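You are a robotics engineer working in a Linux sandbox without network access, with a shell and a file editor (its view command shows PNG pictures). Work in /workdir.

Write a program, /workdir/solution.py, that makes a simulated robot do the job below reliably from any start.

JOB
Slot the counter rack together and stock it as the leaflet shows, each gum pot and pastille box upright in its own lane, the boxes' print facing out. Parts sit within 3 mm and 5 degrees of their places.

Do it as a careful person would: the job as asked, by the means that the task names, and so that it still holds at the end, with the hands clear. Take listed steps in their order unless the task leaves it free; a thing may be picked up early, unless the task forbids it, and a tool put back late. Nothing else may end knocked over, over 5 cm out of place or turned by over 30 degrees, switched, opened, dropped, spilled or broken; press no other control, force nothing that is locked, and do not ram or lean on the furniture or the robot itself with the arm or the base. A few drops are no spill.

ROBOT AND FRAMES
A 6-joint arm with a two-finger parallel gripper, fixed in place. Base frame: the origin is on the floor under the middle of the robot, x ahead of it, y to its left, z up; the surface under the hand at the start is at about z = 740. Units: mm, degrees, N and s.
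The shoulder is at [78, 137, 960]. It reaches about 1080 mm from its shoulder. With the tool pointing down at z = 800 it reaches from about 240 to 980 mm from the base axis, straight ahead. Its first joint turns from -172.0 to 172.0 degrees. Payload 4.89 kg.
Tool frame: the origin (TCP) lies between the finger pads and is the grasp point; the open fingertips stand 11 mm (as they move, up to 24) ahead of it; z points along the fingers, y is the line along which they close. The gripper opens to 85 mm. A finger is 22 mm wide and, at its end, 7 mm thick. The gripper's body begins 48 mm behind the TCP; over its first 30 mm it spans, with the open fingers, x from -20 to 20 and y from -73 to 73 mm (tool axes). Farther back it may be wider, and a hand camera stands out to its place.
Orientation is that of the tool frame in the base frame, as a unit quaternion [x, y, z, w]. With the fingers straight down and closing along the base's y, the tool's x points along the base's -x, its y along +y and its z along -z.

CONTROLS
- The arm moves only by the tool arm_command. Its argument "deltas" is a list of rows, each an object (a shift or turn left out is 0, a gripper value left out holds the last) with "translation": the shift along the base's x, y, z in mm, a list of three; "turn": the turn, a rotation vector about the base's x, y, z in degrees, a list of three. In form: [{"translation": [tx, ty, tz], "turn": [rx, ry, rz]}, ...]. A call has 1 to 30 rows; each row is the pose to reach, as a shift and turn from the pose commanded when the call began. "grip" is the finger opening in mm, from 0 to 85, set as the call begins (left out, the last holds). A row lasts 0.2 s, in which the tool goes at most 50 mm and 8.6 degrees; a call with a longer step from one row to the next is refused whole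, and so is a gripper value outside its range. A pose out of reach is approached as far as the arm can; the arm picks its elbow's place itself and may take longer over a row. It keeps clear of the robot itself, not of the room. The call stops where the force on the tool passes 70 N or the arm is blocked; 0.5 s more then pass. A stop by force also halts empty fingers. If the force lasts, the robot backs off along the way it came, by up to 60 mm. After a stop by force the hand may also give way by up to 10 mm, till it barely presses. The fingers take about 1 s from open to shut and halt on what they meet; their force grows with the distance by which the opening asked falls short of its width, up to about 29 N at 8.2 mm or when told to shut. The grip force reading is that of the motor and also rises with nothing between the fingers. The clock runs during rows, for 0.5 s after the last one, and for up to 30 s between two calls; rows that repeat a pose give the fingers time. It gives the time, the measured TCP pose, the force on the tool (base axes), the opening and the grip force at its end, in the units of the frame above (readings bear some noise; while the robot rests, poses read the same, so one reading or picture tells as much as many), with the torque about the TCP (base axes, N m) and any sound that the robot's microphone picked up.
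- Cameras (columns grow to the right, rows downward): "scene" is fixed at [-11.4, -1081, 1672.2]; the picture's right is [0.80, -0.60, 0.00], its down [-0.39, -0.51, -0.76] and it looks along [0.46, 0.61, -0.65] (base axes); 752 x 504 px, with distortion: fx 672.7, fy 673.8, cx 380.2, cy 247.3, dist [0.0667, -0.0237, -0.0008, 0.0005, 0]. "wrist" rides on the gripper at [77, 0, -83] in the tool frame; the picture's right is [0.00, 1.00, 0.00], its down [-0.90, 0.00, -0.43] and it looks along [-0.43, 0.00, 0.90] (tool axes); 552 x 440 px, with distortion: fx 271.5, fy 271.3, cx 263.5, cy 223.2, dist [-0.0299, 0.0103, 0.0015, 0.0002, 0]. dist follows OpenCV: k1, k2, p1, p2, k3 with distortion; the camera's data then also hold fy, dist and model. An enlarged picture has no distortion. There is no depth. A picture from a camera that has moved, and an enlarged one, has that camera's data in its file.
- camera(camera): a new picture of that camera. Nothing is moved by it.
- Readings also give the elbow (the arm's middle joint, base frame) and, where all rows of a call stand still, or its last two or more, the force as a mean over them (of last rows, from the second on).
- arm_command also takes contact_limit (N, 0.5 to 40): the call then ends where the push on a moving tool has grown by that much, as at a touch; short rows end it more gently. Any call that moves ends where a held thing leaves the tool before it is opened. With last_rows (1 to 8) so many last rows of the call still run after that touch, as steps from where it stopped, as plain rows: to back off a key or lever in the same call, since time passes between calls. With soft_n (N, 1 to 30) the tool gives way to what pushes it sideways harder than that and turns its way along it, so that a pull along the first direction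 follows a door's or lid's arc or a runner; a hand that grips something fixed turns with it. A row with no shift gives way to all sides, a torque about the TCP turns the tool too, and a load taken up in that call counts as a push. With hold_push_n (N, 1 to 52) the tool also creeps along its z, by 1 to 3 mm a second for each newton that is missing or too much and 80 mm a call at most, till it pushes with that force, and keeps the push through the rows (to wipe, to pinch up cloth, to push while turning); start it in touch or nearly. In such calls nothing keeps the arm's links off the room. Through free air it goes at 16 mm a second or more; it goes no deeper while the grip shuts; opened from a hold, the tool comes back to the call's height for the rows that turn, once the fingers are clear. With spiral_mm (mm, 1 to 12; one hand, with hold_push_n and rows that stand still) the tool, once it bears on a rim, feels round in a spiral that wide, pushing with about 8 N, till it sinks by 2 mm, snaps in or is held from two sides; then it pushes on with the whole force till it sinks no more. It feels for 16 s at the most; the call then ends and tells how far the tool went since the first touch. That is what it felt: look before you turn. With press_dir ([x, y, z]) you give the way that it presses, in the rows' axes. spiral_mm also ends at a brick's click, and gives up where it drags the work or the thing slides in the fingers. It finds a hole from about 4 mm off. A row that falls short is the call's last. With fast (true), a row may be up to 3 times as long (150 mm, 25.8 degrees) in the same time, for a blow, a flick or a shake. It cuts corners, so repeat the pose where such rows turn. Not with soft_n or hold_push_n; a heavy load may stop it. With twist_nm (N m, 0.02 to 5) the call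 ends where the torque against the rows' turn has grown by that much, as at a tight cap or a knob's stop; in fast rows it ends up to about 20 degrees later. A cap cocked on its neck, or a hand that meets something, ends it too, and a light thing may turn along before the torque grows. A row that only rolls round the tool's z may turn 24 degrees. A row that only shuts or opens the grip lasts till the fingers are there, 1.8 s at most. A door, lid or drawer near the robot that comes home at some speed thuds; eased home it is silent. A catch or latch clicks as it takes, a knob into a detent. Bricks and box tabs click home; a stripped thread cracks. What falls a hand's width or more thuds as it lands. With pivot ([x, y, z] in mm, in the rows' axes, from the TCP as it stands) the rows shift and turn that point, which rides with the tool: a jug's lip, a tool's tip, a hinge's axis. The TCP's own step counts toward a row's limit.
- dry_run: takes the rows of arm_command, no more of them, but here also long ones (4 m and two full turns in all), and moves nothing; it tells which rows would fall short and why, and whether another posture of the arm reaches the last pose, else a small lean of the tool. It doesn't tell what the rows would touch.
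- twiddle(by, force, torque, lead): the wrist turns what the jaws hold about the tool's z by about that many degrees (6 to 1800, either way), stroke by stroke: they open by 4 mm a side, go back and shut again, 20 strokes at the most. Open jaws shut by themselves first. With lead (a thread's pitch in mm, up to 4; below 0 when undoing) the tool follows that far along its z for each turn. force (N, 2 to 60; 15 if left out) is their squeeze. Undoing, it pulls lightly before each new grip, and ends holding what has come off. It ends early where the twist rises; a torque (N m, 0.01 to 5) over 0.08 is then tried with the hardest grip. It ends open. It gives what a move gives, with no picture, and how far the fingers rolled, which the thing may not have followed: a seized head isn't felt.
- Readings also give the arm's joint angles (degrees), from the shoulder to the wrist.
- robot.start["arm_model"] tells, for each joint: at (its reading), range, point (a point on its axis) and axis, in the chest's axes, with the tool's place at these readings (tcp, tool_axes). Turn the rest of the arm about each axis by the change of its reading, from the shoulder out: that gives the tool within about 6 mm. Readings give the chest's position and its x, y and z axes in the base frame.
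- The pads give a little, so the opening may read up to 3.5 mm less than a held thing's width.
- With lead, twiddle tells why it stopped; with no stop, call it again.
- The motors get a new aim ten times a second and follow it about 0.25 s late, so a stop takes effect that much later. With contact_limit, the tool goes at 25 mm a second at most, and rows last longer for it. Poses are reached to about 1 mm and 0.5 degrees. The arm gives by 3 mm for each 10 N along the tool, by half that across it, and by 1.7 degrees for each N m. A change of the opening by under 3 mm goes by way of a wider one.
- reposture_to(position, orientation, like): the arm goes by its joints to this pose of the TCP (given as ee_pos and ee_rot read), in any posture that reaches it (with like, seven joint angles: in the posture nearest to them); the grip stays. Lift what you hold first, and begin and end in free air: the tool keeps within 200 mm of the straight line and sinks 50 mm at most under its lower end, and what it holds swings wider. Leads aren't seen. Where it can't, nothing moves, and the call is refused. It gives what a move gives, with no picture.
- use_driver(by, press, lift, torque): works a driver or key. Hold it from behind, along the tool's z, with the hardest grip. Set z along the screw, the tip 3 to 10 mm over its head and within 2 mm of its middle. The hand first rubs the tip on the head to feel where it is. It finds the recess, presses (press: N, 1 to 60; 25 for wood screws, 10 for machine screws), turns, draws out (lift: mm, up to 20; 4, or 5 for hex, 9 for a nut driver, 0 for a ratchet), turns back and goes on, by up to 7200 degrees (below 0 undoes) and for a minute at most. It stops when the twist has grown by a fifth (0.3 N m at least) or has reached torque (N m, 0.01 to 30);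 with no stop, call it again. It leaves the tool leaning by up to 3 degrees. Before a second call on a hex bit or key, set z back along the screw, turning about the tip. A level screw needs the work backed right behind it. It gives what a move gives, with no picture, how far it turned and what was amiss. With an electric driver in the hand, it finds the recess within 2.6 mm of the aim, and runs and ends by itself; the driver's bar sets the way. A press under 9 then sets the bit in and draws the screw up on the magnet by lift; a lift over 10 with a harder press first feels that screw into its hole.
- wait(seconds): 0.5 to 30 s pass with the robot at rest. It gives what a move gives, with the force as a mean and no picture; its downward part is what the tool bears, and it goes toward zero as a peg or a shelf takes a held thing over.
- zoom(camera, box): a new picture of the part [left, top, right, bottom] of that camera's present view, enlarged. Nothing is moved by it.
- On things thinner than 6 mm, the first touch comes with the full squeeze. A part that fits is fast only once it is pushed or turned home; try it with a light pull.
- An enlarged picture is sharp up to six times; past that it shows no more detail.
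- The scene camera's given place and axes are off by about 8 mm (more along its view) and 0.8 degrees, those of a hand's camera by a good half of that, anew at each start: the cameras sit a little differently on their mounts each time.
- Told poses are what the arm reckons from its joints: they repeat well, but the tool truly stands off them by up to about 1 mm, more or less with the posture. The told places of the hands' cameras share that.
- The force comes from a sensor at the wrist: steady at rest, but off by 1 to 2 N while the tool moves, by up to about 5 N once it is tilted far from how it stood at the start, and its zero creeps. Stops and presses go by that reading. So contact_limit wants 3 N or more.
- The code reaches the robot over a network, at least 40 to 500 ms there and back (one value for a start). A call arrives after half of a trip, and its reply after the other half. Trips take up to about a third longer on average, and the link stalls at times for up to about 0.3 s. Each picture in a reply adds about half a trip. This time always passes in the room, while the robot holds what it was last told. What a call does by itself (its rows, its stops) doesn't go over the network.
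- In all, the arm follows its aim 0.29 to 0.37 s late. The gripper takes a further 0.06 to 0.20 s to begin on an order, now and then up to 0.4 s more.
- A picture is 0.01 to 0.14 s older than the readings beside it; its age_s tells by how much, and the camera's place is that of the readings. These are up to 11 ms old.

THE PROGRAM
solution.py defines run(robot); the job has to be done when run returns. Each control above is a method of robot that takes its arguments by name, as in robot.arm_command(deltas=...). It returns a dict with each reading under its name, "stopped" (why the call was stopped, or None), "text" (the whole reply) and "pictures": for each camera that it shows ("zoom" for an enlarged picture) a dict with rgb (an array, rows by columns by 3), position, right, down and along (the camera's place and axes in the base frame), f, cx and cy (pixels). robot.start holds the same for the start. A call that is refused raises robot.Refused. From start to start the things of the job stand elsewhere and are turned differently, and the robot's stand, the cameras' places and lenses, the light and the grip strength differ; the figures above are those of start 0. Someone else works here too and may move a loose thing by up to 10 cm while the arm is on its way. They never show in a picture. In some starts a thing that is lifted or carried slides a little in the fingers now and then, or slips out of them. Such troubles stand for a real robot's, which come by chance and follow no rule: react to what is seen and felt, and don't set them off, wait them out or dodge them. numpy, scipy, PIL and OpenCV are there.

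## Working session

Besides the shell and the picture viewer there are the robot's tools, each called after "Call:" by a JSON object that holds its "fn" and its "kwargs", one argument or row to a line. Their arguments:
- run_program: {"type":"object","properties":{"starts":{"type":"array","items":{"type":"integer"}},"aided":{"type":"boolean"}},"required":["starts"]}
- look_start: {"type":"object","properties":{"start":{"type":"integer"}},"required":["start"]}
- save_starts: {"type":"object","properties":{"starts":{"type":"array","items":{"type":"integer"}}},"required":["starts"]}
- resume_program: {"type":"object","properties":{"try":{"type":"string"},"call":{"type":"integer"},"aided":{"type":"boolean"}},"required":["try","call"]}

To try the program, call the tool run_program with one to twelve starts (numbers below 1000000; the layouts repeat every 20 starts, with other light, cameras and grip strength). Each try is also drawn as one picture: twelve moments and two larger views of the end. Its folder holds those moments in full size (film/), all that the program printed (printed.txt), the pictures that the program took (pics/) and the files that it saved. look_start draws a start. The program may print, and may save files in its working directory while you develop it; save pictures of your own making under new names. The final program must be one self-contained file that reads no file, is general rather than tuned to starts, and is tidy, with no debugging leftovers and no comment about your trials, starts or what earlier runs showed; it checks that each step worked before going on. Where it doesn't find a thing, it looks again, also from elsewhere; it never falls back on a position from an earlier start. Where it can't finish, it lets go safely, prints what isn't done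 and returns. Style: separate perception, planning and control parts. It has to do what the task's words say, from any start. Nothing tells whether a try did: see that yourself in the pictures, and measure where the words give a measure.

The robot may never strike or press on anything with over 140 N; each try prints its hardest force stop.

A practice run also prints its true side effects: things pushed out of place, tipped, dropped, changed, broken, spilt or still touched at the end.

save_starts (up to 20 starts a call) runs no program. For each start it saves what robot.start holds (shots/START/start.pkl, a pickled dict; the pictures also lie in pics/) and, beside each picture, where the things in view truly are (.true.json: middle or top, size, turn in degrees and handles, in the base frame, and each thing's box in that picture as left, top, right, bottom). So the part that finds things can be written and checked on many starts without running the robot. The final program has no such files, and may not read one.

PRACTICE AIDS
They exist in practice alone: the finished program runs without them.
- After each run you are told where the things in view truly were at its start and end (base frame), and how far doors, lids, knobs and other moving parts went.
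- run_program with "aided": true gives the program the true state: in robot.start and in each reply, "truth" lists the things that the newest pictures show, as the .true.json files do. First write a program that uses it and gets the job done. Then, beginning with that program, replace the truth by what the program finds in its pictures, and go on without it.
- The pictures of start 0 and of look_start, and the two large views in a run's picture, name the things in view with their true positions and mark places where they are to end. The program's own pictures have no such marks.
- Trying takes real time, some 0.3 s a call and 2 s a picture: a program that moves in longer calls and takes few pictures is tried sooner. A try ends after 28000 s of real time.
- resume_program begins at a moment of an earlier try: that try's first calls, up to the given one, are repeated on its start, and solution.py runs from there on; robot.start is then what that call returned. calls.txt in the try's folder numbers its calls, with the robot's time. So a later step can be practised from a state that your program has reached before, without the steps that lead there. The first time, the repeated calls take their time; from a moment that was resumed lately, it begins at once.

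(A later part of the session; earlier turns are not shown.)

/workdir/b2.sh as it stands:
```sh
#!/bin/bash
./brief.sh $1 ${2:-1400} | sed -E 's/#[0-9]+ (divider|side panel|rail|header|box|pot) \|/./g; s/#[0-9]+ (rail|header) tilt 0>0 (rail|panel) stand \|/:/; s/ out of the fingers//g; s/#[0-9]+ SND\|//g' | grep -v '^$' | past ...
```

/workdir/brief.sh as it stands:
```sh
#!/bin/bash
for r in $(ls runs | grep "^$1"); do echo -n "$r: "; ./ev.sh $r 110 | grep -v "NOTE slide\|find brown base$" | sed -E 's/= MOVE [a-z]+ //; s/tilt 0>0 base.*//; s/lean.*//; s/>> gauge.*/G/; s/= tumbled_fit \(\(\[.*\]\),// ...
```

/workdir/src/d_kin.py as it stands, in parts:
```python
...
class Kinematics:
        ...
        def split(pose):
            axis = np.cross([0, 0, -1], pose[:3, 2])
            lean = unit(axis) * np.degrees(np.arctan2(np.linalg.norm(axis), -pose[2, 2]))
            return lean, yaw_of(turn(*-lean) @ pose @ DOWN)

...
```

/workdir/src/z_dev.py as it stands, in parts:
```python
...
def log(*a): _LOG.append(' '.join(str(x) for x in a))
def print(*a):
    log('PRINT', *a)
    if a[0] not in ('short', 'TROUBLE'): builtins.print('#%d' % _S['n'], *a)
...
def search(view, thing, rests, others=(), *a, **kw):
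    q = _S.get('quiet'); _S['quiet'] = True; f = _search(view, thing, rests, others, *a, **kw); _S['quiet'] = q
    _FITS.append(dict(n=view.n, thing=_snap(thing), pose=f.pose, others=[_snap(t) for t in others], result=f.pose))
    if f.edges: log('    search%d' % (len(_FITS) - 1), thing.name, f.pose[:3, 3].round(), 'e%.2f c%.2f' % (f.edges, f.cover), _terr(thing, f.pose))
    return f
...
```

Call:
{"fn": "run_program", "kwargs": {
  "starts": [172,173,174,175,176,177,178,179,180,181,182,183],
  "aided": true
}}

```text
start 172: the program ran to its end; ended at 904 s after 335 calls; force stops 0; side effects: none; picture: runs/040_start172/film.png
truly, at the start (base frame, mm): rack base middle [548.0, -240.0, 761.0], turned -95.0 degrees; side panel middle [534.0, 83.0, 795.0], turned -14.0 degrees; lane divider middle [515.0, 9.0, 778.0], turned -14.0 degrees; lane divider middle [524.0, 46.0, 778.0], turned -14.0 degrees; side panel middle [506.0, -28.0, 795.0], turned -14.0 degrees; price rail middle [719.0, -405.0, 762.0], turned 0.0 degrees; price rail middle [719.0, -443.0, 762.0], turned 0.0 degrees; header board middle [719.0, -481.0, 813.0], turned 0.0 degrees; gum pot middle [638.0, -544.0, 775.0], turned 113.0 degrees; gum pot middle [601.0, -634.0, 775.0], turned 140.0 degrees; gum pot middle [465.0, -495.0, 775.0], turned 160.0 degrees; pastille box middle [708.0, -280.0, 780.0], turned -168.0 degrees; pastille box middle [646.0, 112.0, 780.0], turned 126.0 degrees; pastille box middle [683.0, -37.0, 780.0], turned 54.0 degrees; grooved stand middle [520.0, 28.0, 749.0], turned -104.0 degrees; pastille carton middle [1000.0, 230.0, 790.0], turned -93.0 degrees
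truly, at the end (base frame, mm): rack base middle [549.0, -240.0, 761.0], turned -95.0 degrees; side panel middle [540.0, -338.0, 795.0], turned -5.0 degrees; lane divider middle [552.0, -208.0, 778.0], turned -5.0 degrees; lane divider middle [546.0, -273.0, 778.0], turned -5.0 degrees; side panel middle [557.0, -143.0, 795.0], turned -5.0 degrees; price rail middle [550.0, -241.0, 797.0], turned -95.0 degrees; price rail middle [496.0, -236.0, 772.0], turned -95.0 degrees; header board middle [601.0, -245.0, 848.0], turned -95.0 degrees; gum pot middle [527.0, -174.0, 793.0], turned 179.0 degrees; gum pot middle [521.0, -238.0, 793.0], turned 170.0 degrees; gum pot middle [515.0, -304.0, 793.0], turned -164.0 degrees; pastille box middle [581.0, -178.0, 823.0], turned -95.0 degrees; pastille box middle [576.0, -243.0, 823.0], turned 85.0 degrees; pastille box middle [570.0, -308.0, 823.0], turned 85.0 degrees; grooved stand middle [520.0, 28.0, 749.0], turned -104.0 degrees; grooved stand middle [719.0, -442.0, 749.0], turned -90.0 degrees
#335 The rack is built and stocked.

start 173: the program ran to its end; ended at 780 s after 334 calls; force stops 0; side effects: none; picture: runs/040_start173/film.png
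truly, at the start (base frame, mm): rack base middle [597.0, -282.0, 761.0], turned -1.0 degrees; side panel middle [451.0, -32.0, 795.0], turned 11.0 degrees; lane divider middle [466.0, -106.0, 778.0], turned 11.0 degrees; lane divider middle [458.0, -69.0, 778.0], turned 11.0 degrees; side panel middle [473.0, -144.0, 795.0], turned 11.0 degrees; price rail middle [668.0, -534.0, 762.0], turned -27.0 degrees; price rail middle [651.0, -568.0, 762.0], turned -27.0 degrees; header board middle [634.0, -602.0, 813.0], turned -27.0 degrees; gum pot middle [527.0, -766.0, 775.0], turned 163.0 degrees; gum pot middle [398.0, -585.0, 775.0], turned -118.0 degrees; gum pot middle [770.0, -349.0, 775.0], turned -173.0 degrees; pastille box middle [791.0, -261.0, 780.0], turned -40.0 degrees; pastille box middle [762.0, -26.0, 780.0], turned -144.0 degrees; pastille box middle [760.0, -171.0, 780.0], turned 164.0 degrees; grooved stand middle [462.0, -88.0, 749.0], turned -79.0 degrees
truly, at the end (base frame, mm): rack base middle [597.0, -281.0, 761.0], turned -2.0 degrees; side panel middle [695.0, -284.0, 795.0], turned 88.0 degrees; lane divider middle [565.0, -281.0, 779.0], turned 88.0 degrees; lane divider middle [630.0, -282.0, 779.0], turned 88.0 degrees; side panel middle [500.0, -279.0, 795.0], turned 88.0 degrees; price rail middle [597.0, -280.0, 797.0], turned -1.0 degrees; price rail middle [596.0, -334.0, 772.0], turned -1.0 degrees; header board middle [599.0, -229.0, 848.0], turned -1.0 degrees; gum pot middle [532.0, -307.0, 793.0], turned -16.0 degrees; gum pot middle [597.0, -309.0, 793.0], turned 20.0 degrees; gum pot middle [662.0, -311.0, 793.0], turned -65.0 degrees; pastille box middle [533.0, -252.0, 823.0], turned 178.0 degrees; pastille box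 middle [599.0, -253.0, 823.0], turned 179.0 degrees; pastille box middle [664.0, -255.0, 823.0], turned 178.0 degrees; grooved stand middle [651.0, -568.0, 749.0], turned -117.0 degrees; grooved stand middle [462.0, -88.0, 749.0], turned -79.0 degrees
#334 The rack is built and stocked.

start 174: the program ran to its end; ended at 886 s after 349 calls; force stops 0; side effects: none; picture: runs/040_start174/film.png
truly, at the start (base frame, mm): rack base middle [555.0, -260.0, 761.0], turned -12.0 degrees; side panel middle [417.0, 5.0, 795.0], turned 23.0 degrees; lane divider middle [446.0, -65.0, 778.0], turned 23.0 degrees; lane divider middle [432.0, -30.0, 778.0], turned 23.0 degrees; side panel middle [461.0, -100.0, 795.0], turned 23.0 degrees; price rail middle [628.0, -407.0, 762.0], turned 4.0 degrees; price rail middle [631.0, -445.0, 762.0], turned 4.0 degrees; header board middle [633.0, -483.0, 813.0], turned 4.0 degrees; gum pot middle [441.0, -569.0, 775.0], turned 40.0 degrees; gum pot middle [453.0, -440.0, 775.0], turned -69.0 degrees; gum pot middle [538.0, -558.0, 775.0], turned 132.0 degrees; pastille box middle [573.0, 179.0, 780.0], turned 97.0 degrees; pastille box middle [673.0, -50.0, 780.0], turned -12.0 degrees; pastille box middle [572.0, -109.0, 780.0], turned -27.0 degrees; grooved stand middle [631.0, -445.0, 749.0], turned -86.0 degrees; grooved stand middle [439.0, -47.0, 749.0], turned -67.0 degrees
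truly, at the end (base frame, mm): rack base middle [555.0, -260.0, 761.0], turned -13.0 degrees; side panel middle [650.0, -281.0, 795.0], turned 78.0 degrees; lane divider middle [524.0, -253.0, 778.0], turned 77.0 degrees; lane divider middle [587.0, -267.0, 778.0], turned 77.0 degrees; side panel middle [460.0, -239.0, 795.0], turned 77.0 degrees; price rail middle [556.0, -259.0, 797.0], turned -12.0 degrees; price rail middle [544.0, -312.0, 772.0], turned -12.0 degrees; header board middle [566.0, -208.0, 848.0], turned -12.0 degrees; gum pot middle [486.0, -274.0, 793.0], turned -155.0 degrees; gum pot middle [549.0, -287.0, 793.0], turned 49.0 degrees; gum pot middle [613.0, -302.0, 793.0], turned -112.0 degrees; pastille box middle [497.0, -219.0, 823.0], turned -13.0 degrees; pastille box middle [562.0, -233.0, 823.0], turned -12.0 degrees; pastille box middle [626.0, -247.0, 823.0], turned -12.0 degrees; grooved stand middle [631.0, -445.0, 749.0], turned -86.0 degrees; grooved stand middle [439.0, -47.0, 749.0], turned -67.0 degrees
#349 The rack is built and stocked.

start 175: the program ran to its end; ended at 797 s after 333 calls; force stops 0; side effects: none; picture: runs/040_start175/film.png
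truly, at the start (base frame, mm): rack base middle [700.0, -148.0, 761.0], turned -2.0 degrees; side panel middle [553.0, 176.0, 795.0], turned -14.0 degrees; lane divider middle [535.0, 103.0, 778.0], turned -14.0 degrees; lane divider middle [544.0, 139.0, 778.0], turned -14.0 degrees; side panel middle [526.0, 66.0, 795.0], turned -14.0 degrees; price rail middle [588.0, -319.0, 762.0], turned 13.0 degrees; price rail middle [596.0, -356.0, 762.0], turned 13.0 degrees; header board middle [605.0, -393.0, 813.0], turned 13.0 degrees; gum pot middle [401.0, -509.0, 775.0], turned 58.0 degrees; gum pot middle [758.0, -448.0, 775.0], turned -156.0 degrees; gum pot middle [477.0, -574.0, 775.0], turned 33.0 degrees; pastille box middle [507.0, -13.0, 780.0], turned -37.0 degrees; pastille box middle [669.0, -4.0, 780.0], turned -114.0 degrees; pastille box middle [779.0, -14.0, 780.0], turned 35.0 degrees; grooved stand middle [540.0, 121.0, 749.0], turned -104.0 degrees
truly, at the end (base frame, mm): rack base middle [701.0, -145.0, 761.0], turned -2.0 degrees; side panel middle [798.0, -148.0, 795.0], turned 88.0 degrees; lane divider middle [668.0, -144.0, 778.0], turned 88.0 degrees; lane divider middle [733.0, -146.0, 778.0], turned 88.0 degrees; side panel middle [603.0, -142.0, 795.0], turned 88.0 degrees; price rail middle [700.0, -144.0, 797.0], turned -2.0 degrees; price rail middle [699.0, -198.0, 772.0], turned -2.0 degrees; header board middle [702.0, -92.0, 848.0], turned -2.0 degrees; gum pot middle [635.0, -171.0, 793.0], turned -125.0 degrees; gum pot middle [700.0, -173.0, 793.0], turned -48.0 degrees; gum pot middle [764.0, -175.0, 793.0], turned 160.0 degrees; pastille box middle [636.0, -116.0, 823.0], turned 179.0 degrees; pastille box middle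 [701.0, -117.0, 823.0], turned 179.0 degrees; pastille box middle [767.0, -120.0, 823.0], turned -1.0 degrees; grooved stand middle [596.0, -356.0, 749.0], turned -77.0 degrees; leaflet middle [961.0, -172.0, 873.0], turned -87.0 degrees
#333 The rack is built and stocked.

start 176: the program ran to its end; ended at 825 s after 332 calls; force stops 0; side effects: none; picture: runs/040_start176/film.png
truly, at the start (base frame, mm): rack base middle [519.0, -132.0, 761.0], turned -83.0 degrees; side panel middle [610.0, 152.0, 795.0], turned 32.0 degrees; lane divider middle [650.0, 88.0, 778.0], turned 32.0 degrees; lane divider middle [630.0, 120.0, 778.0], turned 32.0 degrees; side panel middle [670.0, 55.0, 795.0], turned 32.0 degrees; price rail middle [633.0, -357.0, 762.0], turned 37.0 degrees; price rail middle [656.0, -387.0, 762.0], turned 37.0 degrees; header board middle [679.0, -418.0, 813.0], turned 37.0 degrees; gum pot middle [609.0, -545.0, 775.0], turned -12.0 degrees; gum pot middle [701.0, -220.0, 775.0], turned -82.0 degrees; gum pot middle [407.0, -429.0, 775.0], turned 55.0 degrees; pastille box middle [888.0, 159.0, 780.0], turned 155.0 degrees; pastille box middle [644.0, 265.0, 780.0], turned -22.0 degrees; pastille box middle [773.0, -110.0, 780.0], turned 151.0 degrees; grooved stand middle [640.0, 104.0, 749.0], turned -58.0 degrees
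truly, at the end (base frame, mm): rack base middle [520.0, -132.0, 761.0], turned -83.0 degrees; side panel middle [532.0, -229.0, 795.0], turned 7.0 degrees; lane divider middle [516.0, -100.0, 778.0], turned 7.0 degrees; lane divider middle [524.0, -164.0, 778.0], turned 7.0 degrees; side panel middle [509.0, -35.0, 795.0], turned 7.0 degrees; price rail middle [521.0, -132.0, 797.0], turned -83.0 degrees; price rail middle [468.0, -139.0, 772.0], turned -83.0 degrees; header board middle [573.0, -126.0, 848.0], turned -83.0 degrees; gum pot middle [485.0, -71.0, 793.0], turned 67.0 degrees; gum pot middle [493.0, -136.0, 793.0], turned -65.0 degrees; gum pot middle [501.0, -200.0, 793.0], turned 111.0 degrees; pastille box middle [539.0, -64.0, 823.0], turned 97.0 degrees; pastille box middle [547.0, -129.0, 823.0], turned -83.0 degrees; pastille box middle [556.0, -193.0, 823.0], turned 97.0 degrees; grooved stand middle [640.0, 104.0, 749.0], turned -58.0 degrees; grooved stand middle [656.0, -387.0, 749.0], turned -53.0 degrees
#332 The rack is built and stocked.

start 177: the program ran to its end; ended at 954 s after 347 calls; force stops 0; side effects: none; picture: runs/040_start177/film.png
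truly, at the start (base frame, mm): rack base middle [454.0, -252.0, 761.0], turned 161.0 degrees; side panel middle [536.0, 46.0, 795.0], turned 20.0 degrees; lane divider middle [562.0, -26.0, 778.0], turned 20.0 degrees; lane divider middle [549.0, 10.0, 778.0], turned 20.0 degrees; side panel middle [574.0, -62.0, 795.0], turned 20.0 degrees; price rail middle [621.0, -416.0, 762.0], turned 4.0 degrees; price rail middle [623.0, -454.0, 762.0], turned 4.0 degrees; header board middle [626.0, -492.0, 813.0], turned 4.0 degrees; gum pot middle [770.0, -615.0, 775.0], turned 67.0 degrees; gum pot middle [541.0, -609.0, 775.0], turned -114.0 degrees; gum pot middle [375.0, -486.0, 775.0], turned -146.0 degrees; pastille box middle [794.0, 148.0, 780.0], turned 12.0 degrees; pastille box middle [725.0, -164.0, 780.0], turned -76.0 degrees; pastille box middle [742.0, 0.0, 780.0], turned -87.0 degrees; grooved stand middle [555.0, -8.0, 749.0], turned -70.0 degrees
truly, at the end (base frame, mm): rack base middle [454.0, -252.0, 761.0], turned 161.0 degrees; side panel middle [361.0, -220.0, 795.0], turned -109.0 degrees; lane divider middle [484.0, -262.0, 779.0], turned -109.0 degrees; lane divider middle [423.0, -241.0, 779.0], turned -109.0 degrees; side panel middle [545.0, -284.0, 795.0], turned -109.0 degrees; price rail middle [453.0, -253.0, 797.0], turned -19.0 degrees; price rail middle [471.0, -202.0, 772.0], turned -19.0 degrees; header board middle [436.0, -301.0, 848.0], turned -19.0 degrees; gum pot middle [524.0, -247.0, 793.0], turned 25.0 degrees; gum pot middle [463.0, -225.0, 793.0], turned -142.0 degrees; gum pot middle [402.0, -204.0, 793.0], turned 142.0 degrees; pastille box middle [506.0, -298.0, 823.0], turned -19.0 degrees; pastille box middle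 [445.0, -277.0, 823.0], turned 161.0 degrees; pastille box middle [384.0, -256.0, 823.0], turned 161.0 degrees; grooved stand middle [555.0, -7.0, 749.0], turned -71.0 degrees; grooved stand middle [623.0, -453.0, 749.0], turned -87.0 degrees
#347 The rack is built and stocked.

start 178: the program ran to its end; ended at 898 s after 346 calls; force stops 0; side effects: none; picture: runs/040_start178/film.png
truly, at the start (base frame, mm): rack base middle [531.0, -221.0, 761.0], turned -179.0 degrees; side panel middle [441.0, 35.0, 795.0], turned 33.0 degrees; lane divider middle [483.0, -29.0, 778.0], turned 33.0 degrees; lane divider middle [462.0, 3.0, 778.0], turned 33.0 degrees; side panel middle [504.0, -60.0, 795.0], turned 33.0 degrees; price rail middle [561.0, -348.0, 762.0], turned 9.0 degrees; price rail middle [567.0, -385.0, 762.0], turned 9.0 degrees; header board middle [573.0, -423.0, 813.0], turned 9.0 degrees; gum pot middle [654.0, -607.0, 775.0], turned -81.0 degrees; gum pot middle [787.0, -503.0, 775.0], turned -62.0 degrees; gum pot middle [525.0, -504.0, 775.0], turned -110.0 degrees; pastille box middle [613.0, 247.0, 780.0], turned -47.0 degrees; pastille box middle [631.0, 32.0, 780.0], turned 79.0 degrees; pastille box middle [676.0, -94.0, 780.0], turned -9.0 degrees; grooved stand middle [472.0, -13.0, 749.0], turned -57.0 degrees; grooved stand middle [567.0, -385.0, 749.0], turned -81.0 degrees
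truly, at the end (base frame, mm): rack base middle [531.0, -222.0, 761.0], turned -179.0 degrees; side panel middle [433.0, -223.0, 795.0], turned -90.0 degrees; lane divider middle [563.0, -222.0, 778.0], turned -90.0 degrees; lane divider middle [498.0, -222.0, 778.0], turned -90.0 degrees; side panel middle [628.0, -221.0, 795.0], turned -90.0 degrees; price rail middle [531.0, -223.0, 797.0], turned 0.0 degrees; price rail middle [530.0, -169.0, 772.0], turned 0.0 degrees; header board middle [531.0, -275.0, 848.0], turned 0.0 degrees; gum pot middle [595.0, -193.0, 793.0], turned -90.0 degrees; gum pot middle [531.0, -194.0, 793.0], turned -111.0 degrees; gum pot middle [466.0, -194.0, 793.0], turned -159.0 degrees; pastille box middle [597.0, -247.0, 823.0], turned -180.0 degrees; pastille box middle [531.0, -248.0, 823.0], turned 0.0 degrees; pastille box middle [467.0, -250.0, 823.0], turned 0.0 degrees; leaflet middle [882.0, -206.0, 873.0], turned -86.0 degrees; grooved stand middle [472.0, -12.0, 749.0], turned -57.0 degrees
#346 The rack is built and stocked.

start 179: the program ran to its end; ended at 1211 s after 459 calls; force stops 0; side effects: none; picture: runs/040_start179/film.png
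truly, at the start (base frame, mm): rack base middle [524.0, -188.0, 761.0], turned 169.0 degrees; side panel middle [470.0, 63.0, 795.0], turned -5.0 degrees; lane divider middle [464.0, -13.0, 778.0], turned -5.0 degrees; lane divider middle [467.0, 25.0, 778.0], turned -5.0 degrees; side panel middle [461.0, -50.0, 795.0], turned -5.0 degrees; price rail middle [534.0, -385.0, 762.0], turned 3.0 degrees; price rail middle [536.0, -423.0, 762.0], turned 3.0 degrees; header board middle [538.0, -461.0, 813.0], turned 3.0 degrees; gum pot middle [758.0, -282.0, 775.0], turned 135.0 degrees; gum pot middle [379.0, -610.0, 775.0], turned 61.0 degrees; gum pot middle [603.0, -579.0, 775.0], turned 135.0 degrees; pastille box middle [652.0, -58.0, 780.0], turned -179.0 degrees; pastille box middle [693.0, 221.0, 780.0], turned 163.0 degrees; pastille box middle [577.0, 28.0, 780.0], turned 15.0 degrees; grooved stand middle [466.0, 6.0, 749.0], turned -95.0 degrees; grooved stand middle [536.0, -423.0, 749.0], turned -87.0 degrees
truly, at the end (base frame, mm): rack base middle [524.0, -189.0, 761.0], turned 169.0 degrees; side panel middle [429.0, -170.0, 795.0], turned -101.0 degrees; lane divider middle [556.0, -196.0, 778.0], turned -101.0 degrees; lane divider middle [492.0, -183.0, 778.0], turned -101.0 degrees; side panel middle [620.0, -209.0, 795.0], turned -101.0 degrees; price rail middle [524.0, -191.0, 797.0], turned -12.0 degrees; price rail middle [535.0, -137.0, 772.0], turned -12.0 degrees; header board middle [514.0, -241.0, 848.0], turned -12.0 degrees; gum pot middle [594.0, -175.0, 793.0], turned 82.0 degrees; gum pot middle [530.0, -163.0, 793.0], turned 49.0 degrees; gum pot middle [467.0, -149.0, 793.0], turned 20.0 degrees; pastille box middle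 [583.0, -228.0, 823.0], turned 168.0 degrees; pastille box middle [519.0, -217.0, 823.0], turned -12.0 degrees; pastille box middle [456.0, -203.0, 823.0], turned -12.0 degrees; grooved stand middle [466.0, 6.0, 749.0], turned -95.0 degrees; leaflet middle [935.0, -125.0, 873.0], turned -100.0 degrees
#459 The rack is built and stocked.

start 180: the program ran to its end; ended at 813 s after 343 calls; force stops 0; side effects: none; picture: runs/040_start180/film.png
truly, at the start (base frame, mm): rack base middle [570.0, -216.0, 761.0], turned 2.0 degrees; side panel middle [705.0, 53.0, 795.0], turned -27.0 degrees; lane divider middle [670.0, -14.0, 778.0], turned -27.0 degrees; lane divider middle [688.0, 19.0, 778.0], turned -27.0 degrees; side panel middle [653.0, -48.0, 795.0], turned -27.0 degrees; price rail middle [679.0, -395.0, 762.0], turned 34.0 degrees; price rail middle [700.0, -427.0, 762.0], turned 34.0 degrees; header board middle [722.0, -458.0, 813.0], turned 34.0 degrees; gum pot middle [441.0, -526.0, 775.0], turned 79.0 degrees; gum pot middle [625.0, -585.0, 775.0], turned -167.0 degrees; gum pot middle [513.0, -676.0, 775.0], turned -89.0 degrees; pastille box middle [641.0, 270.0, 780.0], turned -69.0 degrees; pastille box middle [703.0, 156.0, 780.0], turned -47.0 degrees; pastille box middle [746.0, -225.0, 780.0], turned 31.0 degrees
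truly, at the end (base frame, mm): rack base middle [570.0, -215.0, 761.0], turned 2.0 degrees; side panel middle [668.0, -212.0, 795.0], turned 92.0 degrees; lane divider middle [538.0, -216.0, 779.0], turned 92.0 degrees; lane divider middle [603.0, -214.0, 779.0], turned 92.0 degrees; side panel middle [473.0, -218.0, 795.0], turned 92.0 degrees; price rail middle [570.0, -214.0, 797.0], turned 2.0 degrees; price rail middle [572.0, -268.0, 772.0], turned 2.0 degrees; header board middle [569.0, -162.0, 848.0], turned 2.0 degrees; gum pot middle [506.0, -245.0, 793.0], turned -99.0 degrees; gum pot middle [571.0, -242.0, 793.0], turned -45.0 degrees; gum pot middle [636.0, -241.0, 793.0], turned 46.0 degrees; pastille box middle [505.0, -189.0, 823.0], turned -179.0 degrees; pastille box middle [570.0, -187.0, 823.0], turned -178.0 degrees; pastille box middle [635.0, -185.0, 823.0], turned 2.0 degrees; grooved stand middle [700.0, -426.0, 749.0], turned -56.0 degrees; grooved stand middle [679.0, 3.0, 749.0], turned -117.0 degrees
#343 The rack is built and stocked.

start 181: the program ran to its end; ended at 802 s after 335 calls; force stops 0; side effects: none; picture: runs/040_start181/film.png
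truly, at the start (base frame, mm): rack base middle [600.0, 236.0, 761.0], turned 31.0 degrees; side panel middle [496.0, 534.0, 795.0], turned 3.0 degrees; lane divider middle [500.0, 458.0, 778.0], turned 3.0 degrees; lane divider middle [498.0, 496.0, 778.0], turned 3.0 degrees; side panel middle [502.0, 420.0, 795.0], turned 3.0 degrees; price rail middle [711.0, 36.0, 762.0], turned 8.0 degrees; price rail middle [716.0, -1.0, 762.0], turned 8.0 degrees; header board middle [721.0, -39.0, 813.0], turned 8.0 degrees; gum pot middle [531.0, -262.0, 775.0], turned -45.0 degrees; gum pot middle [776.0, -268.0, 775.0], turned 61.0 degrees; gum pot middle [589.0, -154.0, 775.0], turned -115.0 degrees; pastille box middle [616.0, 575.0, 780.0], turned -155.0 degrees; pastille box middle [707.0, 502.0, 780.0], turned -73.0 degrees; pastille box middle [538.0, 654.0, 780.0], turned 89.0 degrees; grooved stand middle [716.0, -1.0, 749.0], turned -82.0 degrees; grooved stand middle [499.0, 477.0, 749.0], turned -87.0 degrees
truly, at the end (base frame, mm): rack base middle [600.0, 236.0, 761.0], turned 31.0 degrees; side panel middle [684.0, 286.0, 795.0], turned 121.0 degrees; lane divider middle [573.0, 219.0, 778.0], turned 121.0 degrees; lane divider middle [628.0, 252.0, 778.0], turned 121.0 degrees; side panel middle [517.0, 186.0, 795.0], turned 121.0 degrees; price rail middle [600.0, 237.0, 797.0], turned 31.0 degrees; price rail middle [628.0, 190.0, 772.0], turned 31.0 degrees; header board middle [574.0, 281.0, 848.0], turned 31.0 degrees; gum pot middle [559.0, 178.0, 793.0], turned 137.0 degrees; gum pot middle [615.0, 212.0, 793.0], turned -170.0 degrees; gum pot middle [671.0, 244.0, 793.0], turned 16.0 degrees; pastille box middle [531.0, 226.0, 823.0],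 turned 31.0 degrees; pastille box middle [587.0, 260.0, 823.0], turned -149.0 degrees; pastille box middle [642.0, 293.0, 823.0], turned 31.0 degrees; grooved stand middle [716.0, -1.0, 749.0], turned -82.0 degrees; leaflet middle [895.0, 302.0, 873.0], turned -93.0 degrees
#335 The rack is built and stocked.

start 182: the program ran to its end; ended at 907 s after 333 calls; force stops 0; side effects: none; picture: runs/040_start182/film.png
truly, at the start (base frame, mm): rack base middle [637.0, -206.0, 761.0], turned 20.0 degrees; side panel middle [584.0, 114.0, 795.0], turned 20.0 degrees; lane divider middle [610.0, 43.0, 778.0], turned 20.0 degrees; lane divider middle [597.0, 79.0, 778.0], turned 20.0 degrees; side panel middle [624.0, 7.0, 795.0], turned 20.0 degrees; price rail middle [562.0, -384.0, 762.0], turned -3.0 degrees; price rail middle [560.0, -422.0, 762.0], turned -3.0 degrees; header board middle [558.0, -460.0, 813.0], turned -3.0 degrees; gum pot middle [677.0, -765.0, 775.0], turned 30.0 degrees; gum pot middle [693.0, -653.0, 775.0], turned -104.0 degrees; gum pot middle [606.0, -525.0, 775.0], turned 8.0 degrees; pastille box middle [864.0, 34.0, 780.0], turned -51.0 degrees; pastille box middle [710.0, 235.0, 780.0], turned -172.0 degrees; pastille box middle [844.0, -212.0, 780.0], turned 87.0 degrees; grooved stand middle [604.0, 61.0, 749.0], turned -70.0 degrees
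truly, at the end (base frame, mm): rack base middle [636.0, -204.0, 761.0], turned 20.0 degrees; side panel middle [727.0, -170.0, 795.0], turned 110.0 degrees; lane divider middle [605.0, -215.0, 778.0], turned 111.0 degrees; lane divider middle [666.0, -192.0, 778.0], turned 111.0 degrees; side panel middle [545.0, -238.0, 795.0], turned 111.0 degrees; price rail middle [636.0, -203.0, 797.0], turned 21.0 degrees; price rail middle [655.0, -253.0, 772.0], turned 21.0 degrees; header board middle [617.0, -154.0, 848.0], turned 20.0 degrees; gum pot middle [585.0, -251.0, 793.0], turned -157.0 degrees; gum pot middle [645.0, -229.0, 793.0], turned 65.0 degrees; gum pot middle [706.0, -206.0, 793.0], turned 149.0 degrees; pastille box middle [565.0, -202.0, 823.0], turned -159.0 degrees; pastille box middle [626.0, -178.0, 823.0], turned 21.0 degrees; pastille box middle [687.0, -157.0, 823.0], turned 21.0 degrees; grooved stand middle [560.0, -422.0, 749.0], turned -93.0 degrees; leaflet middle [1004.0, -271.0, 873.0], turned -94.0 degrees
#333 The rack is built and stocked.

start 183: the program ran to its end; ended at 874 s after 343 calls; force stops 0; side effects: none; picture: runs/040_start183/film.png
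truly, at the start (base frame, mm): rack base middle [551.0, -123.0, 761.0], turned -84.0 degrees; side panel middle [565.0, 187.0, 795.0], turned 16.0 degrees; lane divider middle [586.0, 114.0, 778.0], turned 16.0 degrees; lane divider middle [575.0, 150.0, 778.0], turned 16.0 degrees; side panel middle [596.0, 77.0, 795.0], turned 16.0 degrees; price rail middle [490.0, -335.0, 762.0], turned 32.0 degrees; price rail middle [510.0, -367.0, 762.0], turned 32.0 degrees; header board middle [530.0, -399.0, 813.0], turned 32.0 degrees; gum pot middle [580.0, -567.0, 775.0], turned 59.0 degrees; gum pot middle [804.0, -174.0, 775.0], turned -48.0 degrees; gum pot middle [728.0, -501.0, 775.0], turned -130.0 degrees; pastille box middle [389.0, 191.0, 780.0], turned 82.0 degrees; pastille box middle [704.0, 27.0, 780.0], turned 49.0 degrees; pastille box middle [724.0, 307.0, 780.0], turned 155.0 degrees; grooved stand middle [510.0, -367.0, 749.0], turned -58.0 degrees
truly, at the end (base frame, mm): rack base middle [552.0, -123.0, 761.0], turned -84.0 degrees; side panel middle [561.0, -221.0, 795.0], turned 6.0 degrees; lane divider middle [549.0, -91.0, 778.0], turned 6.0 degrees; lane divider middle [555.0, -156.0, 778.0], turned 6.0 degrees; side panel middle [543.0, -27.0, 795.0], turned 6.0 degrees; price rail middle [553.0, -124.0, 797.0], turned -85.0 degrees; price rail middle [500.0, -129.0, 772.0], turned -85.0 degrees; header board middle [605.0, -119.0, 848.0], turned -85.0 degrees; gum pot middle [518.0, -64.0, 793.0], turned 145.0 degrees; gum pot middle [524.0, -128.0, 793.0], turned -43.0 degrees; gum pot middle [531.0, -192.0, 793.0], turned -96.0 degrees; pastille box middle [573.0, -57.0, 823.0], turned 95.0 degrees; pastille box middle [579.0,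 -121.0, 823.0], turned 95.0 degrees; pastille box middle [585.0, -186.0, 823.0], turned 95.0 degrees; grooved stand middle [581.0, 131.0, 749.0], turned -74.0 degrees; grooved stand middle [510.0, -367.0, 749.0], turned -59.0 degrees
#343 The rack is built and stocked.
```

```bash
cd /workdir; cp -r src src_bak_040; ./b2.sh 040; cat endchk.py; ls runs/040_start183; head -3 runs/040_start183/calls.txt
```

```text
040_start172: .....:........ END div 0.8/0 sid 1.0/0 rai 1.0/0 hea 0.9/0 box 1.0/0 pot 2.0/0
040_start173: .....:........ END div 1.3/0 sid 1.5/1 rai 0.9/1 hea 1.0/1 box 1.5/1 pot 1.4/0
040_start174: .....:........#314 TROUBLE take the pink pot is not where it was|#314 >> find pink pot|#324  2, 'e0.83 c0.93')|. END div 0.9/0 sid 0.9/1 rai 1.0/1 hea 1.0/1 box 1.8/1 pot 2.1/0
040_start175: .....:........ END div 0.7/0 sid 0.7/0 rai 1.2/0 hea 0.9/0 box 1.2/1 pot 1.1/0
040_start176: .....:........ END div 0.6/0 sid 0.9/0 rai 0.8/0 hea 0.6/0 box 1.0/0 pot 0.7/0
040_start177: .....:......#268 TROUBLE take the blue pot is not where it was|#268 >> find blue pot|#278  1, 'e0.84 c0.88')|... END div 1.1/0 sid 1.2/0 rai 0.7/0 hea 1.3/0 box 1.1/0 pot 1.2/0
040_start178: .....:.......#289 TROUBLE take the green pot is not where it was|#289 >> find green pot|#299  2, 'e0.77 c0.88')|.. END div 0.9/1 sid 0.9/1 rai 0.5/1 hea 0.9/1 box 1.4/1 pot 1.9/0
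040_start179: ...#85 G|..:......#302 >> find blue pot|#312  178, 'e0.43 c0.72')|#312 pot tilt 180>90 None |#331 >> find blue pot|#341  91, 'e0.69 c0.94')|#341 pot tilt 90>0 None |#352 TROUBLE put the blue pot slipped|#352 >> find blue pot|#362  91, 'e0.68 c0.91')|#362 pot tilt 90>0 None |#380 >> find blue pot|#390  2, 'e0.86 c0.90')|... END div 0.9/0 sid 1.4/0 rai 0.9/1 hea 0.1/1 box 1.2/1 pot 1.8/0
040_start180: .....:........ END div 0.7/0 sid 0.7/0 rai 0.5/0 hea 0.9/0 box 1.3/1 pot 1.0/0
040_start181: .....:........ END div 1.0/0 sid 0.6/0 rai 0.9/0 hea 1.4/0 box 1.2/0 pot 2.4/0
040_start182: .....:........ END div 1.2/1 sid 0.9/1 rai 1.2/1 hea 0.9/0 box 1.5/1 pot 1.5/0
040_start183: .....:........ END div 0.9/0 sid 1.6/0 rai 1.3/1 hea 1.6/1 box 1.6/1 pot 2.8/0
# end state against the places, from the last truth of an aided run
import sys,pickle,numpy as np
from solution import *
N={'divider':'lane divider','side panel':'side panel','rail':'price rail','header':'header board','box':'pastille box','pot':'gum pot'}
def check(tr):
    b=next(t for t in tr if t['name']=='rack base'); B=shift(*b['centre'][:2],740)@turn(z=b['yaw']); out={}
    for k,c,p in leaflet_steps():
        w=apply(B@p,SHAPES[k].middle); ts=[t for t in tr if t['name']==N[k]]
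        if not ts: out.setdefault(k,[]).append((99,99)); continue
        t=min(ts,key=lambda t:np.linalg.norm(w-t['centre'])); m=2 if k in SYMMETRIES else 1
        out.setdefault(k,[]).append((np.linalg.norm(w-t['centre']),max(t.get('tilt',0),0 if k=='pot' else abs(wrap(m*(t['yaw']-yaw_of(B@p))))/m)))
    return ' '.join('%s %.1f/%d'%(k[:3],*np.max(v,0)) for k,v in out.items())
if __name__=='__main__':
    P=pickle.load(open('runs/%s/log.pkl'%sys.argv[1],'rb'))['pics']
    if P[-1]['truth']: print('END',check(P[-1]['truth']+P[-2]['truth']))
calls.txt
film
film.png
log.pkl
log.txt
pics
printed.txt
solution.py
1 7.6 s arm_command
2 7.9 s zoom
3 11.4 s arm_command
```

```bash
cd /workdir && cat enddet2.py; python3 enddet2.py 040; python3 enddet2.py 036 | tail -14
```

```text
import sys,pickle,numpy as np,os
from solution import *
from endchk import N
E=[]
for r in sorted(os.listdir('runs')):
    if not r.startswith(tuple(sys.argv[1:])): continue
    try: P=pickle.load(open('runs/%s/log.pkl'%r,'rb'))['pics']
    except Exception as e: continue
    if not P[-1]['truth'] or 'built' not in open('runs/%s/printed.txt'%r).read(): continue
    tr=P[-1]['truth']+P[-2]['truth']
    b=next((t for t in tr if t['name']=='rack base'),None)
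    B=shift(*b['centre'][:2],740)@turn(z=b['yaw']); e=[]
    for k,c,p in leaflet_steps():
        w=apply(B@p,SHAPES[k].middle); ts=[t for t in tr if t['name']==N[k]]
        t=min(ts,key=lambda t:np.linalg.norm(w-t['centre']))
        e.append((np.array(t['centre'])-w)@B[:3,:3])
    E.append(e)
E=np.array(E)
for (k,c,p),m,s in zip(leaflet_steps(),E.mean(0),E.std(0)): print(k,c,m.round(2),s.round(2))
print({t['name']:t['size'] for t in tr})
#0 divider white [ 0.29 -0.02 -0.25] [0.43 0.5  0.43]
#0 divider white [ 0.19 -0.03 -0.25] [0.38 0.45 0.43]
#0 side panel teal [0.31 0.07 0.  ] [0.5  0.84 0.  ]
#0 side panel teal [ 0.26 -0.09  0.  ] [0.52 0.63 0.  ]
#0 rail yellow [ 0.25 -0.4   0.  ] [0.57 0.28 0.  ]
#0 rail yellow [0.37 0.04 0.  ] [0.52 0.38 0.  ]
#0 header teal [ 0.31 -0.21  0.  ] [0.79 0.51 0.  ]
#0 box purple [ 0.26 -0.01  0.  ] [0.77 0.75 0.  ]
#0 box red [0.39 0.15 0.  ] [0.66 0.68 0.  ]
#0 box orange [ 0.06 -0.39  0.  ] [0.8  0.59 0.  ]
#0 pot blue [ 0.19 -0.76 -0.25] [0.9  0.93 0.  ]
#0 pot green [ 0.31 -0.4  -0.25] [0.72 0.63 0.  ]
#0 pot pink [ 0.57 -0.52 -0.25] [0.89 0.64 0.  ]
#0 {'rack base': [236.0, 148.0, 43.0], 'side panel': [130.0, 5.0, 94.0], 'lane divider': [130.0, 5.0, 61.0], 'price rail': [224.0, 5.0, 28.0], 'header board': [224.0, 5.0, 130.0], 'gum pot': [40.0, 40.0, 70.0], 'pastille box': [46.0, 32.0, 80.0], 'grooved stand': [120.0, 150.0, 18.0]}
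#0 divider white [ 0.03  0.16 -0.42] [0.4  0.7  0.28]
#0 divider white [ 0.1  -0.   -0.42] [0.43 0.59 0.28]
#0 side panel teal [-0.04  0.2   0.  ] [0.49 0.65 0.  ]
#0 side panel teal [0.07 0.09 0.  ] [0.32 0.58 0.  ]
#0 rail yellow [-0.06 -0.13  0.  ] [0.51 0.53 0.  ]
#0 rail yellow [-0.01  0.02  0.  ] [0.5  0.72 0.  ]
#0 header teal [ 0.   -0.03  0.  ] [0.43 0.62 0.  ]
#0 box purple [0.06 0.06 0.  ] [0.62 0.98 0.  ]
#0 box red [0.09 0.03 0.  ] [0.61 1.12 0.  ]
#0 box orange [-0.02  0.17  0.  ] [0.6  1.04 0.  ]
#0 pot blue [-0.6  -0.33 -0.25] [0.74 1.02 0.  ]
#0 pot green [-0.18 -0.44 -0.25] [0.52 0.91 0.  ]
#0 pot pink [ 0.15 -0.21 -0.25] [0.64 0.96 0.  ]
#0 {'rack base': [236.0, 148.0, 43.0], 'side panel': [130.0, 5.0, 94.0], 'lane divider': [130.0, 5.0, 61.0], 'price rail': [224.0, 5.0, 28.0], 'header board': [224.0, 5.0, 130.0], 'gum pot': [40.0, 40.0, 70.0], 'pastille box': [46.0, 32.0, 80.0], 'grooved stand': [158.0, 100.0, 18.0], 'leaflet': [420.0, 193.0, 265.0]}
```

```bash
cd /workdir && cat src/b_product.py | sed -n 1,184p
```

```text
# ================================================================ product
# The rack's frame lies under the middle of its base: x to the customer's right, y to the back.
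# A plate's frame lies in the middle of its lower edge: x along it, z up.

TABLE_Z = 740.0
SLOT_XS = (-97.5, -32.5, 32.5, 97.5)
SLOT_FLOOR, LOW_TIER, HIGH_TIER, STEP_Y = 8.0, 18.0, 43.0, -5.0
FRONT_NOTCH, MIDDLE_NOTCH, BACK_NOTCH = -53.0, 1.5, 53.0
GROOVE_PITCH, GROOVE_FLOOR, STAND_HEIGHT = 38.0, 8.0, 18.0
UPRIGHTS, CROSSPIECES, STOCK = ("divider", "side panel"), ("rail", "header"), ("box", "pot")
SYMMETRIES = {"rail": (0, 180), "header": (0, 180), "box": (0, 180), "pot": range(0, 360, 10)}
PRINT_BANDS = {"box": ((10, 16), (24, 49), (59, 67)), "pot": ((8, 30),)}


def notch(x, mouth, end):
    """Outline of a chamfered notch, in counter-clockwise order of the plate's outline."""
    s = np.sign(mouth - end)
    half = [(4.9 * s, mouth), (2.9 * s, mouth - 3 * s), (2.9 * s, end)]
    return [(x + dx, z) for dx, z in half] + [(x - dx, z) for dx, z in reversed(half)]


def upright_shape(front, middle, back):
    rise = [(42.5, back), (12.5, middle)] if back > middle else []
    outline = [(-65, 2), (-63, 0), (63, 0), (65, 2), (65, back), *notch(BACK_NOTCH, back, 48), *rise,
               *notch(MIDDLE_NOTCH, middle, 48), (-11.5, middle), (-39.5, front),
               *notch(FRONT_NOTCH, front, 23), (-65, front)]
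    return Shape(*prism(outline, 1, -2.5, 2.5), spacing=2.0)


def crosspiece_shape(height, corner):
    outline = [(-112, 2), (-110, 0), *(p for x in SLOT_XS for p in notch(x, 0, 13.5)), (110, 0), (112, 2),
               (112, height - corner), (112 - corner, height), (corner - 112, height), (-112, height - corner)]
    return Shape(*prism(outline, 1, -2.5, 2.5), spacing=2.0)


def base_shape():
    up, triangles, edges = (0, 0, 1), [], []
    walls = [-118] + [x + s * 3.9 for x in SLOT_XS for s in (-1, 1)] + [118]
    for side, top in ((-1, LOW_TIER), (1, HIGH_TIER)):
        rim, end = side * 74, side * 65.6
        triangles += block((-118, 118), sorted((end, rim)), (0, top))[0]
        edges.append(((-118, rim, top), (118, rim, top), up, (0, side, 0)))
        for xs in zip(walls[::2], walls[1::2]):
            triangles += block(xs, sorted((STEP_Y, end)), (0, top))[0]
            if side > 0:
                edges.append(((xs[0], STEP_Y, top), (xs[1], STEP_Y, top), up, (0, -1, 0)))
        for s in (-1, 1):
            edges.append(((s * 118, rim, top), (s * 118, STEP_Y, top), up, (s, 0, 0)))
            edges += [((x + s * 2.85, end, top - 1), (x + s * 2.85, STEP_Y, top - 1), up, (-s, 0, 0))
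                      for x in SLOT_XS]
        edges += [((x - 2.85, end, top), (x + 2.85, end, top), up, (0, -side, 0)) for x in SLOT_XS]
    return Shape(triangles, edges)


def pot_shape():
    angles = np.radians(np.arange(0, 360, 15))
    circle = np.c_[np.cos(angles), np.sin(angles)]
    return Shape(*joined(prism(20.1 * circle, 2, 1.5, 48), prism(18.5 * circle, 2, 53, 69)))


def stand_shape(length, width):
    return Shape(*block((-length / 2, length / 2), (-width / 2, width / 2), (0, STAND_HEIGHT)))


SHAPES = {
    "base": base_shape(),
    "divider": upright_shape(36, 61, 61),
    "side panel": upright_shape(44, 74, 94),
    "rail": crosspiece_shape(28, 3),
    "header": crosspiece_shape(130, 12),
    "box": Shape(*block((-22.8, 22.8), (-15.8, 15.8), (0.2, 79.8))),
    "pot": pot_shape(),
    "panel stand": stand_shape(100, 158),
    "rail stand": stand_shape(150, 120),
}


@dataclass(eq=False)
class Thing:
    """A thing on the table, in a holder (a stand, the rack) or in the hand. If lost, it may be at a likely pose."""
    kind: str
    colour: str
    local: np.ndarray = field(default_factory=shift)
    holder: object = None
    load: list = field(default_factory=list)
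    likely: list = field(default_factory=list)

    @property
    def name(self):
        return f"{self.colour} {self.kind}"

    @property
    def shape(self):
        return SHAPES[self.kind]

    @property
    def pose(self):
        return self.holder.pose @ self.local if self.holder else self.local

    @pose.setter
    def pose(self, pose):
        self.local = inverse(self.holder.pose) @ pose if self.holder else pose

    @property
    def centre(self):
        return apply(self.pose, self.shape.middle)

    @property
    def corners(self):
        return np.concatenate([apply(t.pose, t.shape.vertices) for t in [self, *self.load]])

    @property
    def surface(self):
        """Points on the edges, and on the faces that are about level."""
        pose, shape = self.pose, self.shape
        points = apply(pose, np.r_[shape.points, shape.skin[np.abs(shape.normals @ pose[2, :3]) > 0.5]])
        return points[points[:, 2] > TABLE_Z + 2]

    def matches(self, pose):
        """Whether the thing lies at a pose, within what the job allows."""
        error, middle = inverse(pose) @ self.pose, self.shape.middle
        yaw = 0 if self.kind == "pot" else min(abs(wrap(yaw_of(error) - a)) for a in SYMMETRIES.get(self.kind, (0,)))
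        distance = np.linalg.norm(apply(error, middle) - middle)
        return distance < (3.0 if self.kind in STOCK else 2.2) and max(yaw, tilt_of(error)) < 4

    def hand_to(self, holder, local=None):
        pose = self.pose if local is None else holder.pose @ local
        if self.holder:
            self.holder.load.remove(self)
        if holder:
            holder.load.append(self)
        self.holder = holder
        self.pose = pose

    def members(self):
        """The thing and what it holds, each with its pose in the thing's frame."""
        return [(self, np.eye(4))] + [(part, part.local) for part in self.load]


def height_of(shape, pose):
    """How far a shape is above the table."""
    return apply(pose, shape.vertices)[:, 2].min() - TABLE_Z - shape.low[2] * abs(pose[2, 2])


def settled(shape, pose):
    """A seen pose, made level where it nearly is, and then set on the table where it nearly is."""
    level = levelled(pose @ shift(*shape.middle)) @ shift(*-shape.middle)
    pose = level if np.linalg.norm(apply(level, shape.vertices) - apply(pose, shape.vertices), axis=1).max() < 2.2 else pose
    gap = height_of(shape, pose)
    return shift(z=-gap) @ pose if gap < 2.5 else pose


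def groove_offsets(stand):
    count = round(2 * stand.shape.high[1] / GROOVE_PITCH)
    return (np.arange(count) - (count - 1) / 2) * GROOVE_PITCH


def bedded(shape, pose, stand):
    """The pose of a plate on the floor of the groove over which it stands, or None if there is no such groove."""
    local = inverse(stand.pose) @ pose
    x, y, z = min(apply(local, shape.vertices), key=lambda corner: corner[2])
    over = abs(x) < stand.shape.high[0] and np.abs(groove_offsets(stand) - y).min() < 5 and z < STAND_HEIGHT + 8
    return shift(z=GROOVE_FLOOR - z) @ pose if over and abs(local[1, 1]) > 0.98 else None


def fingertip(opening):
    """How far the fingertips stand ahead of the TCP."""
    return np.sqrt(57.15 ** 2 - (opening / 2 - 5.3) ** 2) - 32.7


def finger_blocks(opening):
    """The fingers and their links as (xs, ys, zs) blocks in the tool frame."""
    tip, inner = fingertip(opening), opening / 2
    outer = 62 + inner / 4
    one_side = [(11, inner, inner + 7, tip - 38, tip), (7.5, inner, inner + 13.5, tip - 38, tip - 6),
                (14, inner, inner + 30, tip - 48, tip - 37), (14, inner, (inner + 32 + outer) / 2, -43, tip - 48),
                (20, inner / 2, inner + 16, -60, tip - 58), (14, 0, outer, -85, -43), (20, 0, 42, -95, -48)]
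    return [((-x, x), sorted((s * y0, s * y1)), (z0, z1)) for x, y0, y1, z0, z1 in one_side for s in (-1, 1)]


HOUSING_BLOCKS = [((-38, 38), (-40, 40), (-190, -92)), ((38, 100), (-14, 14), (-125, -78)),
                  ((-55, -30), (-14, 14), (-120, -80)), ((-45, 45), (-45, 45), (-300, -190))]
```

```bash
cd /workdir && grep -n "pot" runs/040_start183/log.txt | tail -22 | cut -c1-150; sed -n 258,275p src/c_see.py; grep -n "def leaflet_steps" -A22 src/d_plan.py
```

```text
627:>> take green pot
631:    fit202 follow green pot [ 0.66  0.66  0.   -0.    0.   -0.38] e0.83 c0.87 true-est [ 0.7  0.9 -0.6] yaw -28.7 tilt 0/0.0
635:    fit203 follow green pot [ 1.95  0.89  0.    0.   -0.    0.33] e0.88 c0.89 true-est [-0.5  0.2 -0.6] yaw -29.4 tilt 0/0.0
642:>> put green pot
650:>> insert green pot
652:>> look_close green pot
656:    fit210 look_close green pot [ 0.7   0.07  0.    0.01 -0.   -0.  ] e0.68 c0.91 true-est [-0.   0.3 -0.9] yaw -28.4 tilt 0/0.3
658:>> sink green pot
670:    fit214 seat_of green pot [-0.22 -1.73  0.01  0.01  0.    0.69] e0.74 c0.79 true-est [ 0.2  0.5 -0.5] yaw -29.0 tilt 0/0.0
671:  = MOVE pink pot tilt 0>0 base lean 0>0 w38 [ 578. -568.  775.] [518. -62. 758.]
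672:>> take pink pot
676:    fit215 follow pink pot [ 1.04  0.58  0.    0.   -0.    0.08] e0.89 c0.95 true-est [-0.2  1.4 -0.5] yaw 28.7 tilt 0/0.0
680:    fit216 follow pink pot [ 2.14  0.4  -0.   -0.   -0.   -1.21] e0.87 c0.95 true-est [-0.9  0.5 -0.5] yaw 30.0 tilt 0/0.0
687:>> put pink pot
694:>> insert pink pot
696:>> look_close pink pot
700:    fit222 look_close pink pot [ 0.97  0.22  0.   -0.01  0.    0.  ] e0.61 c0.99 true-est [ 0.5  0.8 -0.4] yaw 29.9 tilt 0/0.1
702:>> sink pink pot
714:    fit226 seat_of pink pot [-1.42 -2.07  0.02  0.    0.01  2.27] e0.63 c0.87 true-est [ 0.3  0.6 -0.5] yaw 27.5 tilt 0/0.0
735:    fit243 seat_of blue pot [-0.17 -1.38  0.   -0.    0.    1.11] e0.67 c0.78 true-est [ 0.9  1.2 -0.6] yaw 7.6 tilt 0/0.0
736:    fit244 seat_of green pot [-0.24 -1.69  0.    0.01  0.01  0.41] e0.72 c0.73 true-est [ 0.2  0.5 -0.6] yaw -28.7 tilt 0/0.0
737:    fit245 seat_of pink pot [-1.4  -2.06  0.02 -0.    0.    2.57] e0.61 c0.87 true-est [ 0.3  0.6 -0.6] yaw 27.1 tilt 0/0.0
    """The pose of a part that was put in the rack, or None where it is not there. A plate can only stand too high."""
    if part.kind in STOCK:
        found = fit(views, part, part.pose, (2.5, 2.5, 0.05, 0.05, 0.05, 3), others)
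        return found.pose if found.edges > 0.4 and found.cover > 0.4 else None
    found = refit(views, part, (0.3, 0.3, 0.1, 0.05, 0.05, 0.1), (0.05, 0.7, 3, 0.05, 1, 0.1), others)
    if found.edges < 0.3 or found.cover < 0.12:
        return None
    return found.pose if (found.pose - part.pose)[2, 3] > 2.2 else part.pose


def colour_cover(view, members, pose, others):
    """The visible surface that has the right colour, and all of it that is neither too dark nor too bright to tell."""
    placed = [apply(pose @ at, thing.shape.triangles) for thing, at in members]
    hiding = np.concatenate([triangles_of(others)] + placed)
    random, right, shown = np.random.default_rng(0), 0.0, 1e-6
    for (thing, _), triangles in zip(members, placed):
        normals = np.cross(triangles[:, 1] - triangles[:, 0], triangles[:, 2] - triangles[:, 0])
        areas = np.abs((normals * unit(triangles[:, 0] - view.eye)).sum(1))
20:def leaflet_steps():
21-    """Kind, colour and place in the rack of every part, in the leaflet's order."""
22-    across = turn(z=90)
23-    return ([("divider", "white", shift(x, 0, SLOT_FLOOR) @ across) for x in SLOT_XS[1:3]]
24-            + [("side panel", "teal", shift(x, 0, SLOT_FLOOR) @ across) for x in SLOT_XS[::3]]
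25-            + [("rail", "yellow", shift(0, MIDDLE_NOTCH, HIGH_TIER)), ("rail", "yellow", shift(0, FRONT_NOTCH, LOW_TIER)),
26-               ("header", "teal", shift(0, BACK_NOTCH, HIGH_TIER))]
27-            + [("box", c, shift(x, 27.3, HIGH_TIER)) for c, x in (("purple", 65), ("red", 0), ("orange", -65))]
28-            + [("pot", c, shift(x, -27.3, LOW_TIER)) for c, x in (("blue", 65), ("green", 0), ("pink", -65))])
29-
30-
31-@dataclass
32-class Grasp:
33-    """The tool's pose in a thing's frame, the thing's width there, and how much the grasp is disliked.
34-
35-    A grasp that meets a plate askew turns into another one as the plate lines up with the fingers.
36-    """
37-    tool: np.ndarray
38-    width: float
39-    cost: float = 0.0
40-    at_end: bool = False
41-    edgewise: bool = False
42-    lined_up: "Grasp" = None
```

```bash
cd /workdir && python3 - <<'E'
import re,glob,numpy as np
D={'pot':[],'box':[]}
for f in sorted(glob.glob('runs/03[456]*/log.txt')+glob.glob('runs/040*/log.txt')):
    seen=set()
    for l in open(f):
        m=re.search(r'seat_of (\w+) (pot|box) \[([^\]]*)\]',l)
        if m and m[1] not in seen:
            seen.add(m[1]); v=np.array(m[3].split(),float); D[m[2]].append(np.hypot(*v[:2]))
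            if D[m[2]][-1]>2.4: print(f[5:17],m[1],m[2],v[:2])
for k,v in D.items(): print(k,len(v),np.percentile(v,[50,90,95,99,100]).round(2))
E
grep -l "base lean" runs/03[3-6]*/log.txt | while read f; do awk -v f=$f '/= MOVE/ && /(pot|box)/ && /base/ {c[$3]++} END{for(k in c) if(c[k]>2) print f,k,c[k]}' $f; done
```

```text
036_start166 blue pot [-3.34  0.45]
036_start166 green pot [-3.65  1.07]
036_start166 pink pot [-2.11  1.41]
040_start179 blue pot [ 1.54 -7.66]
040_start183 pink pot [-1.42 -2.07]
pot 125 [0.81 1.75 2.27 3.7  7.81]
box 126 [0.57 1.18 1.47 1.61 2.07]
```

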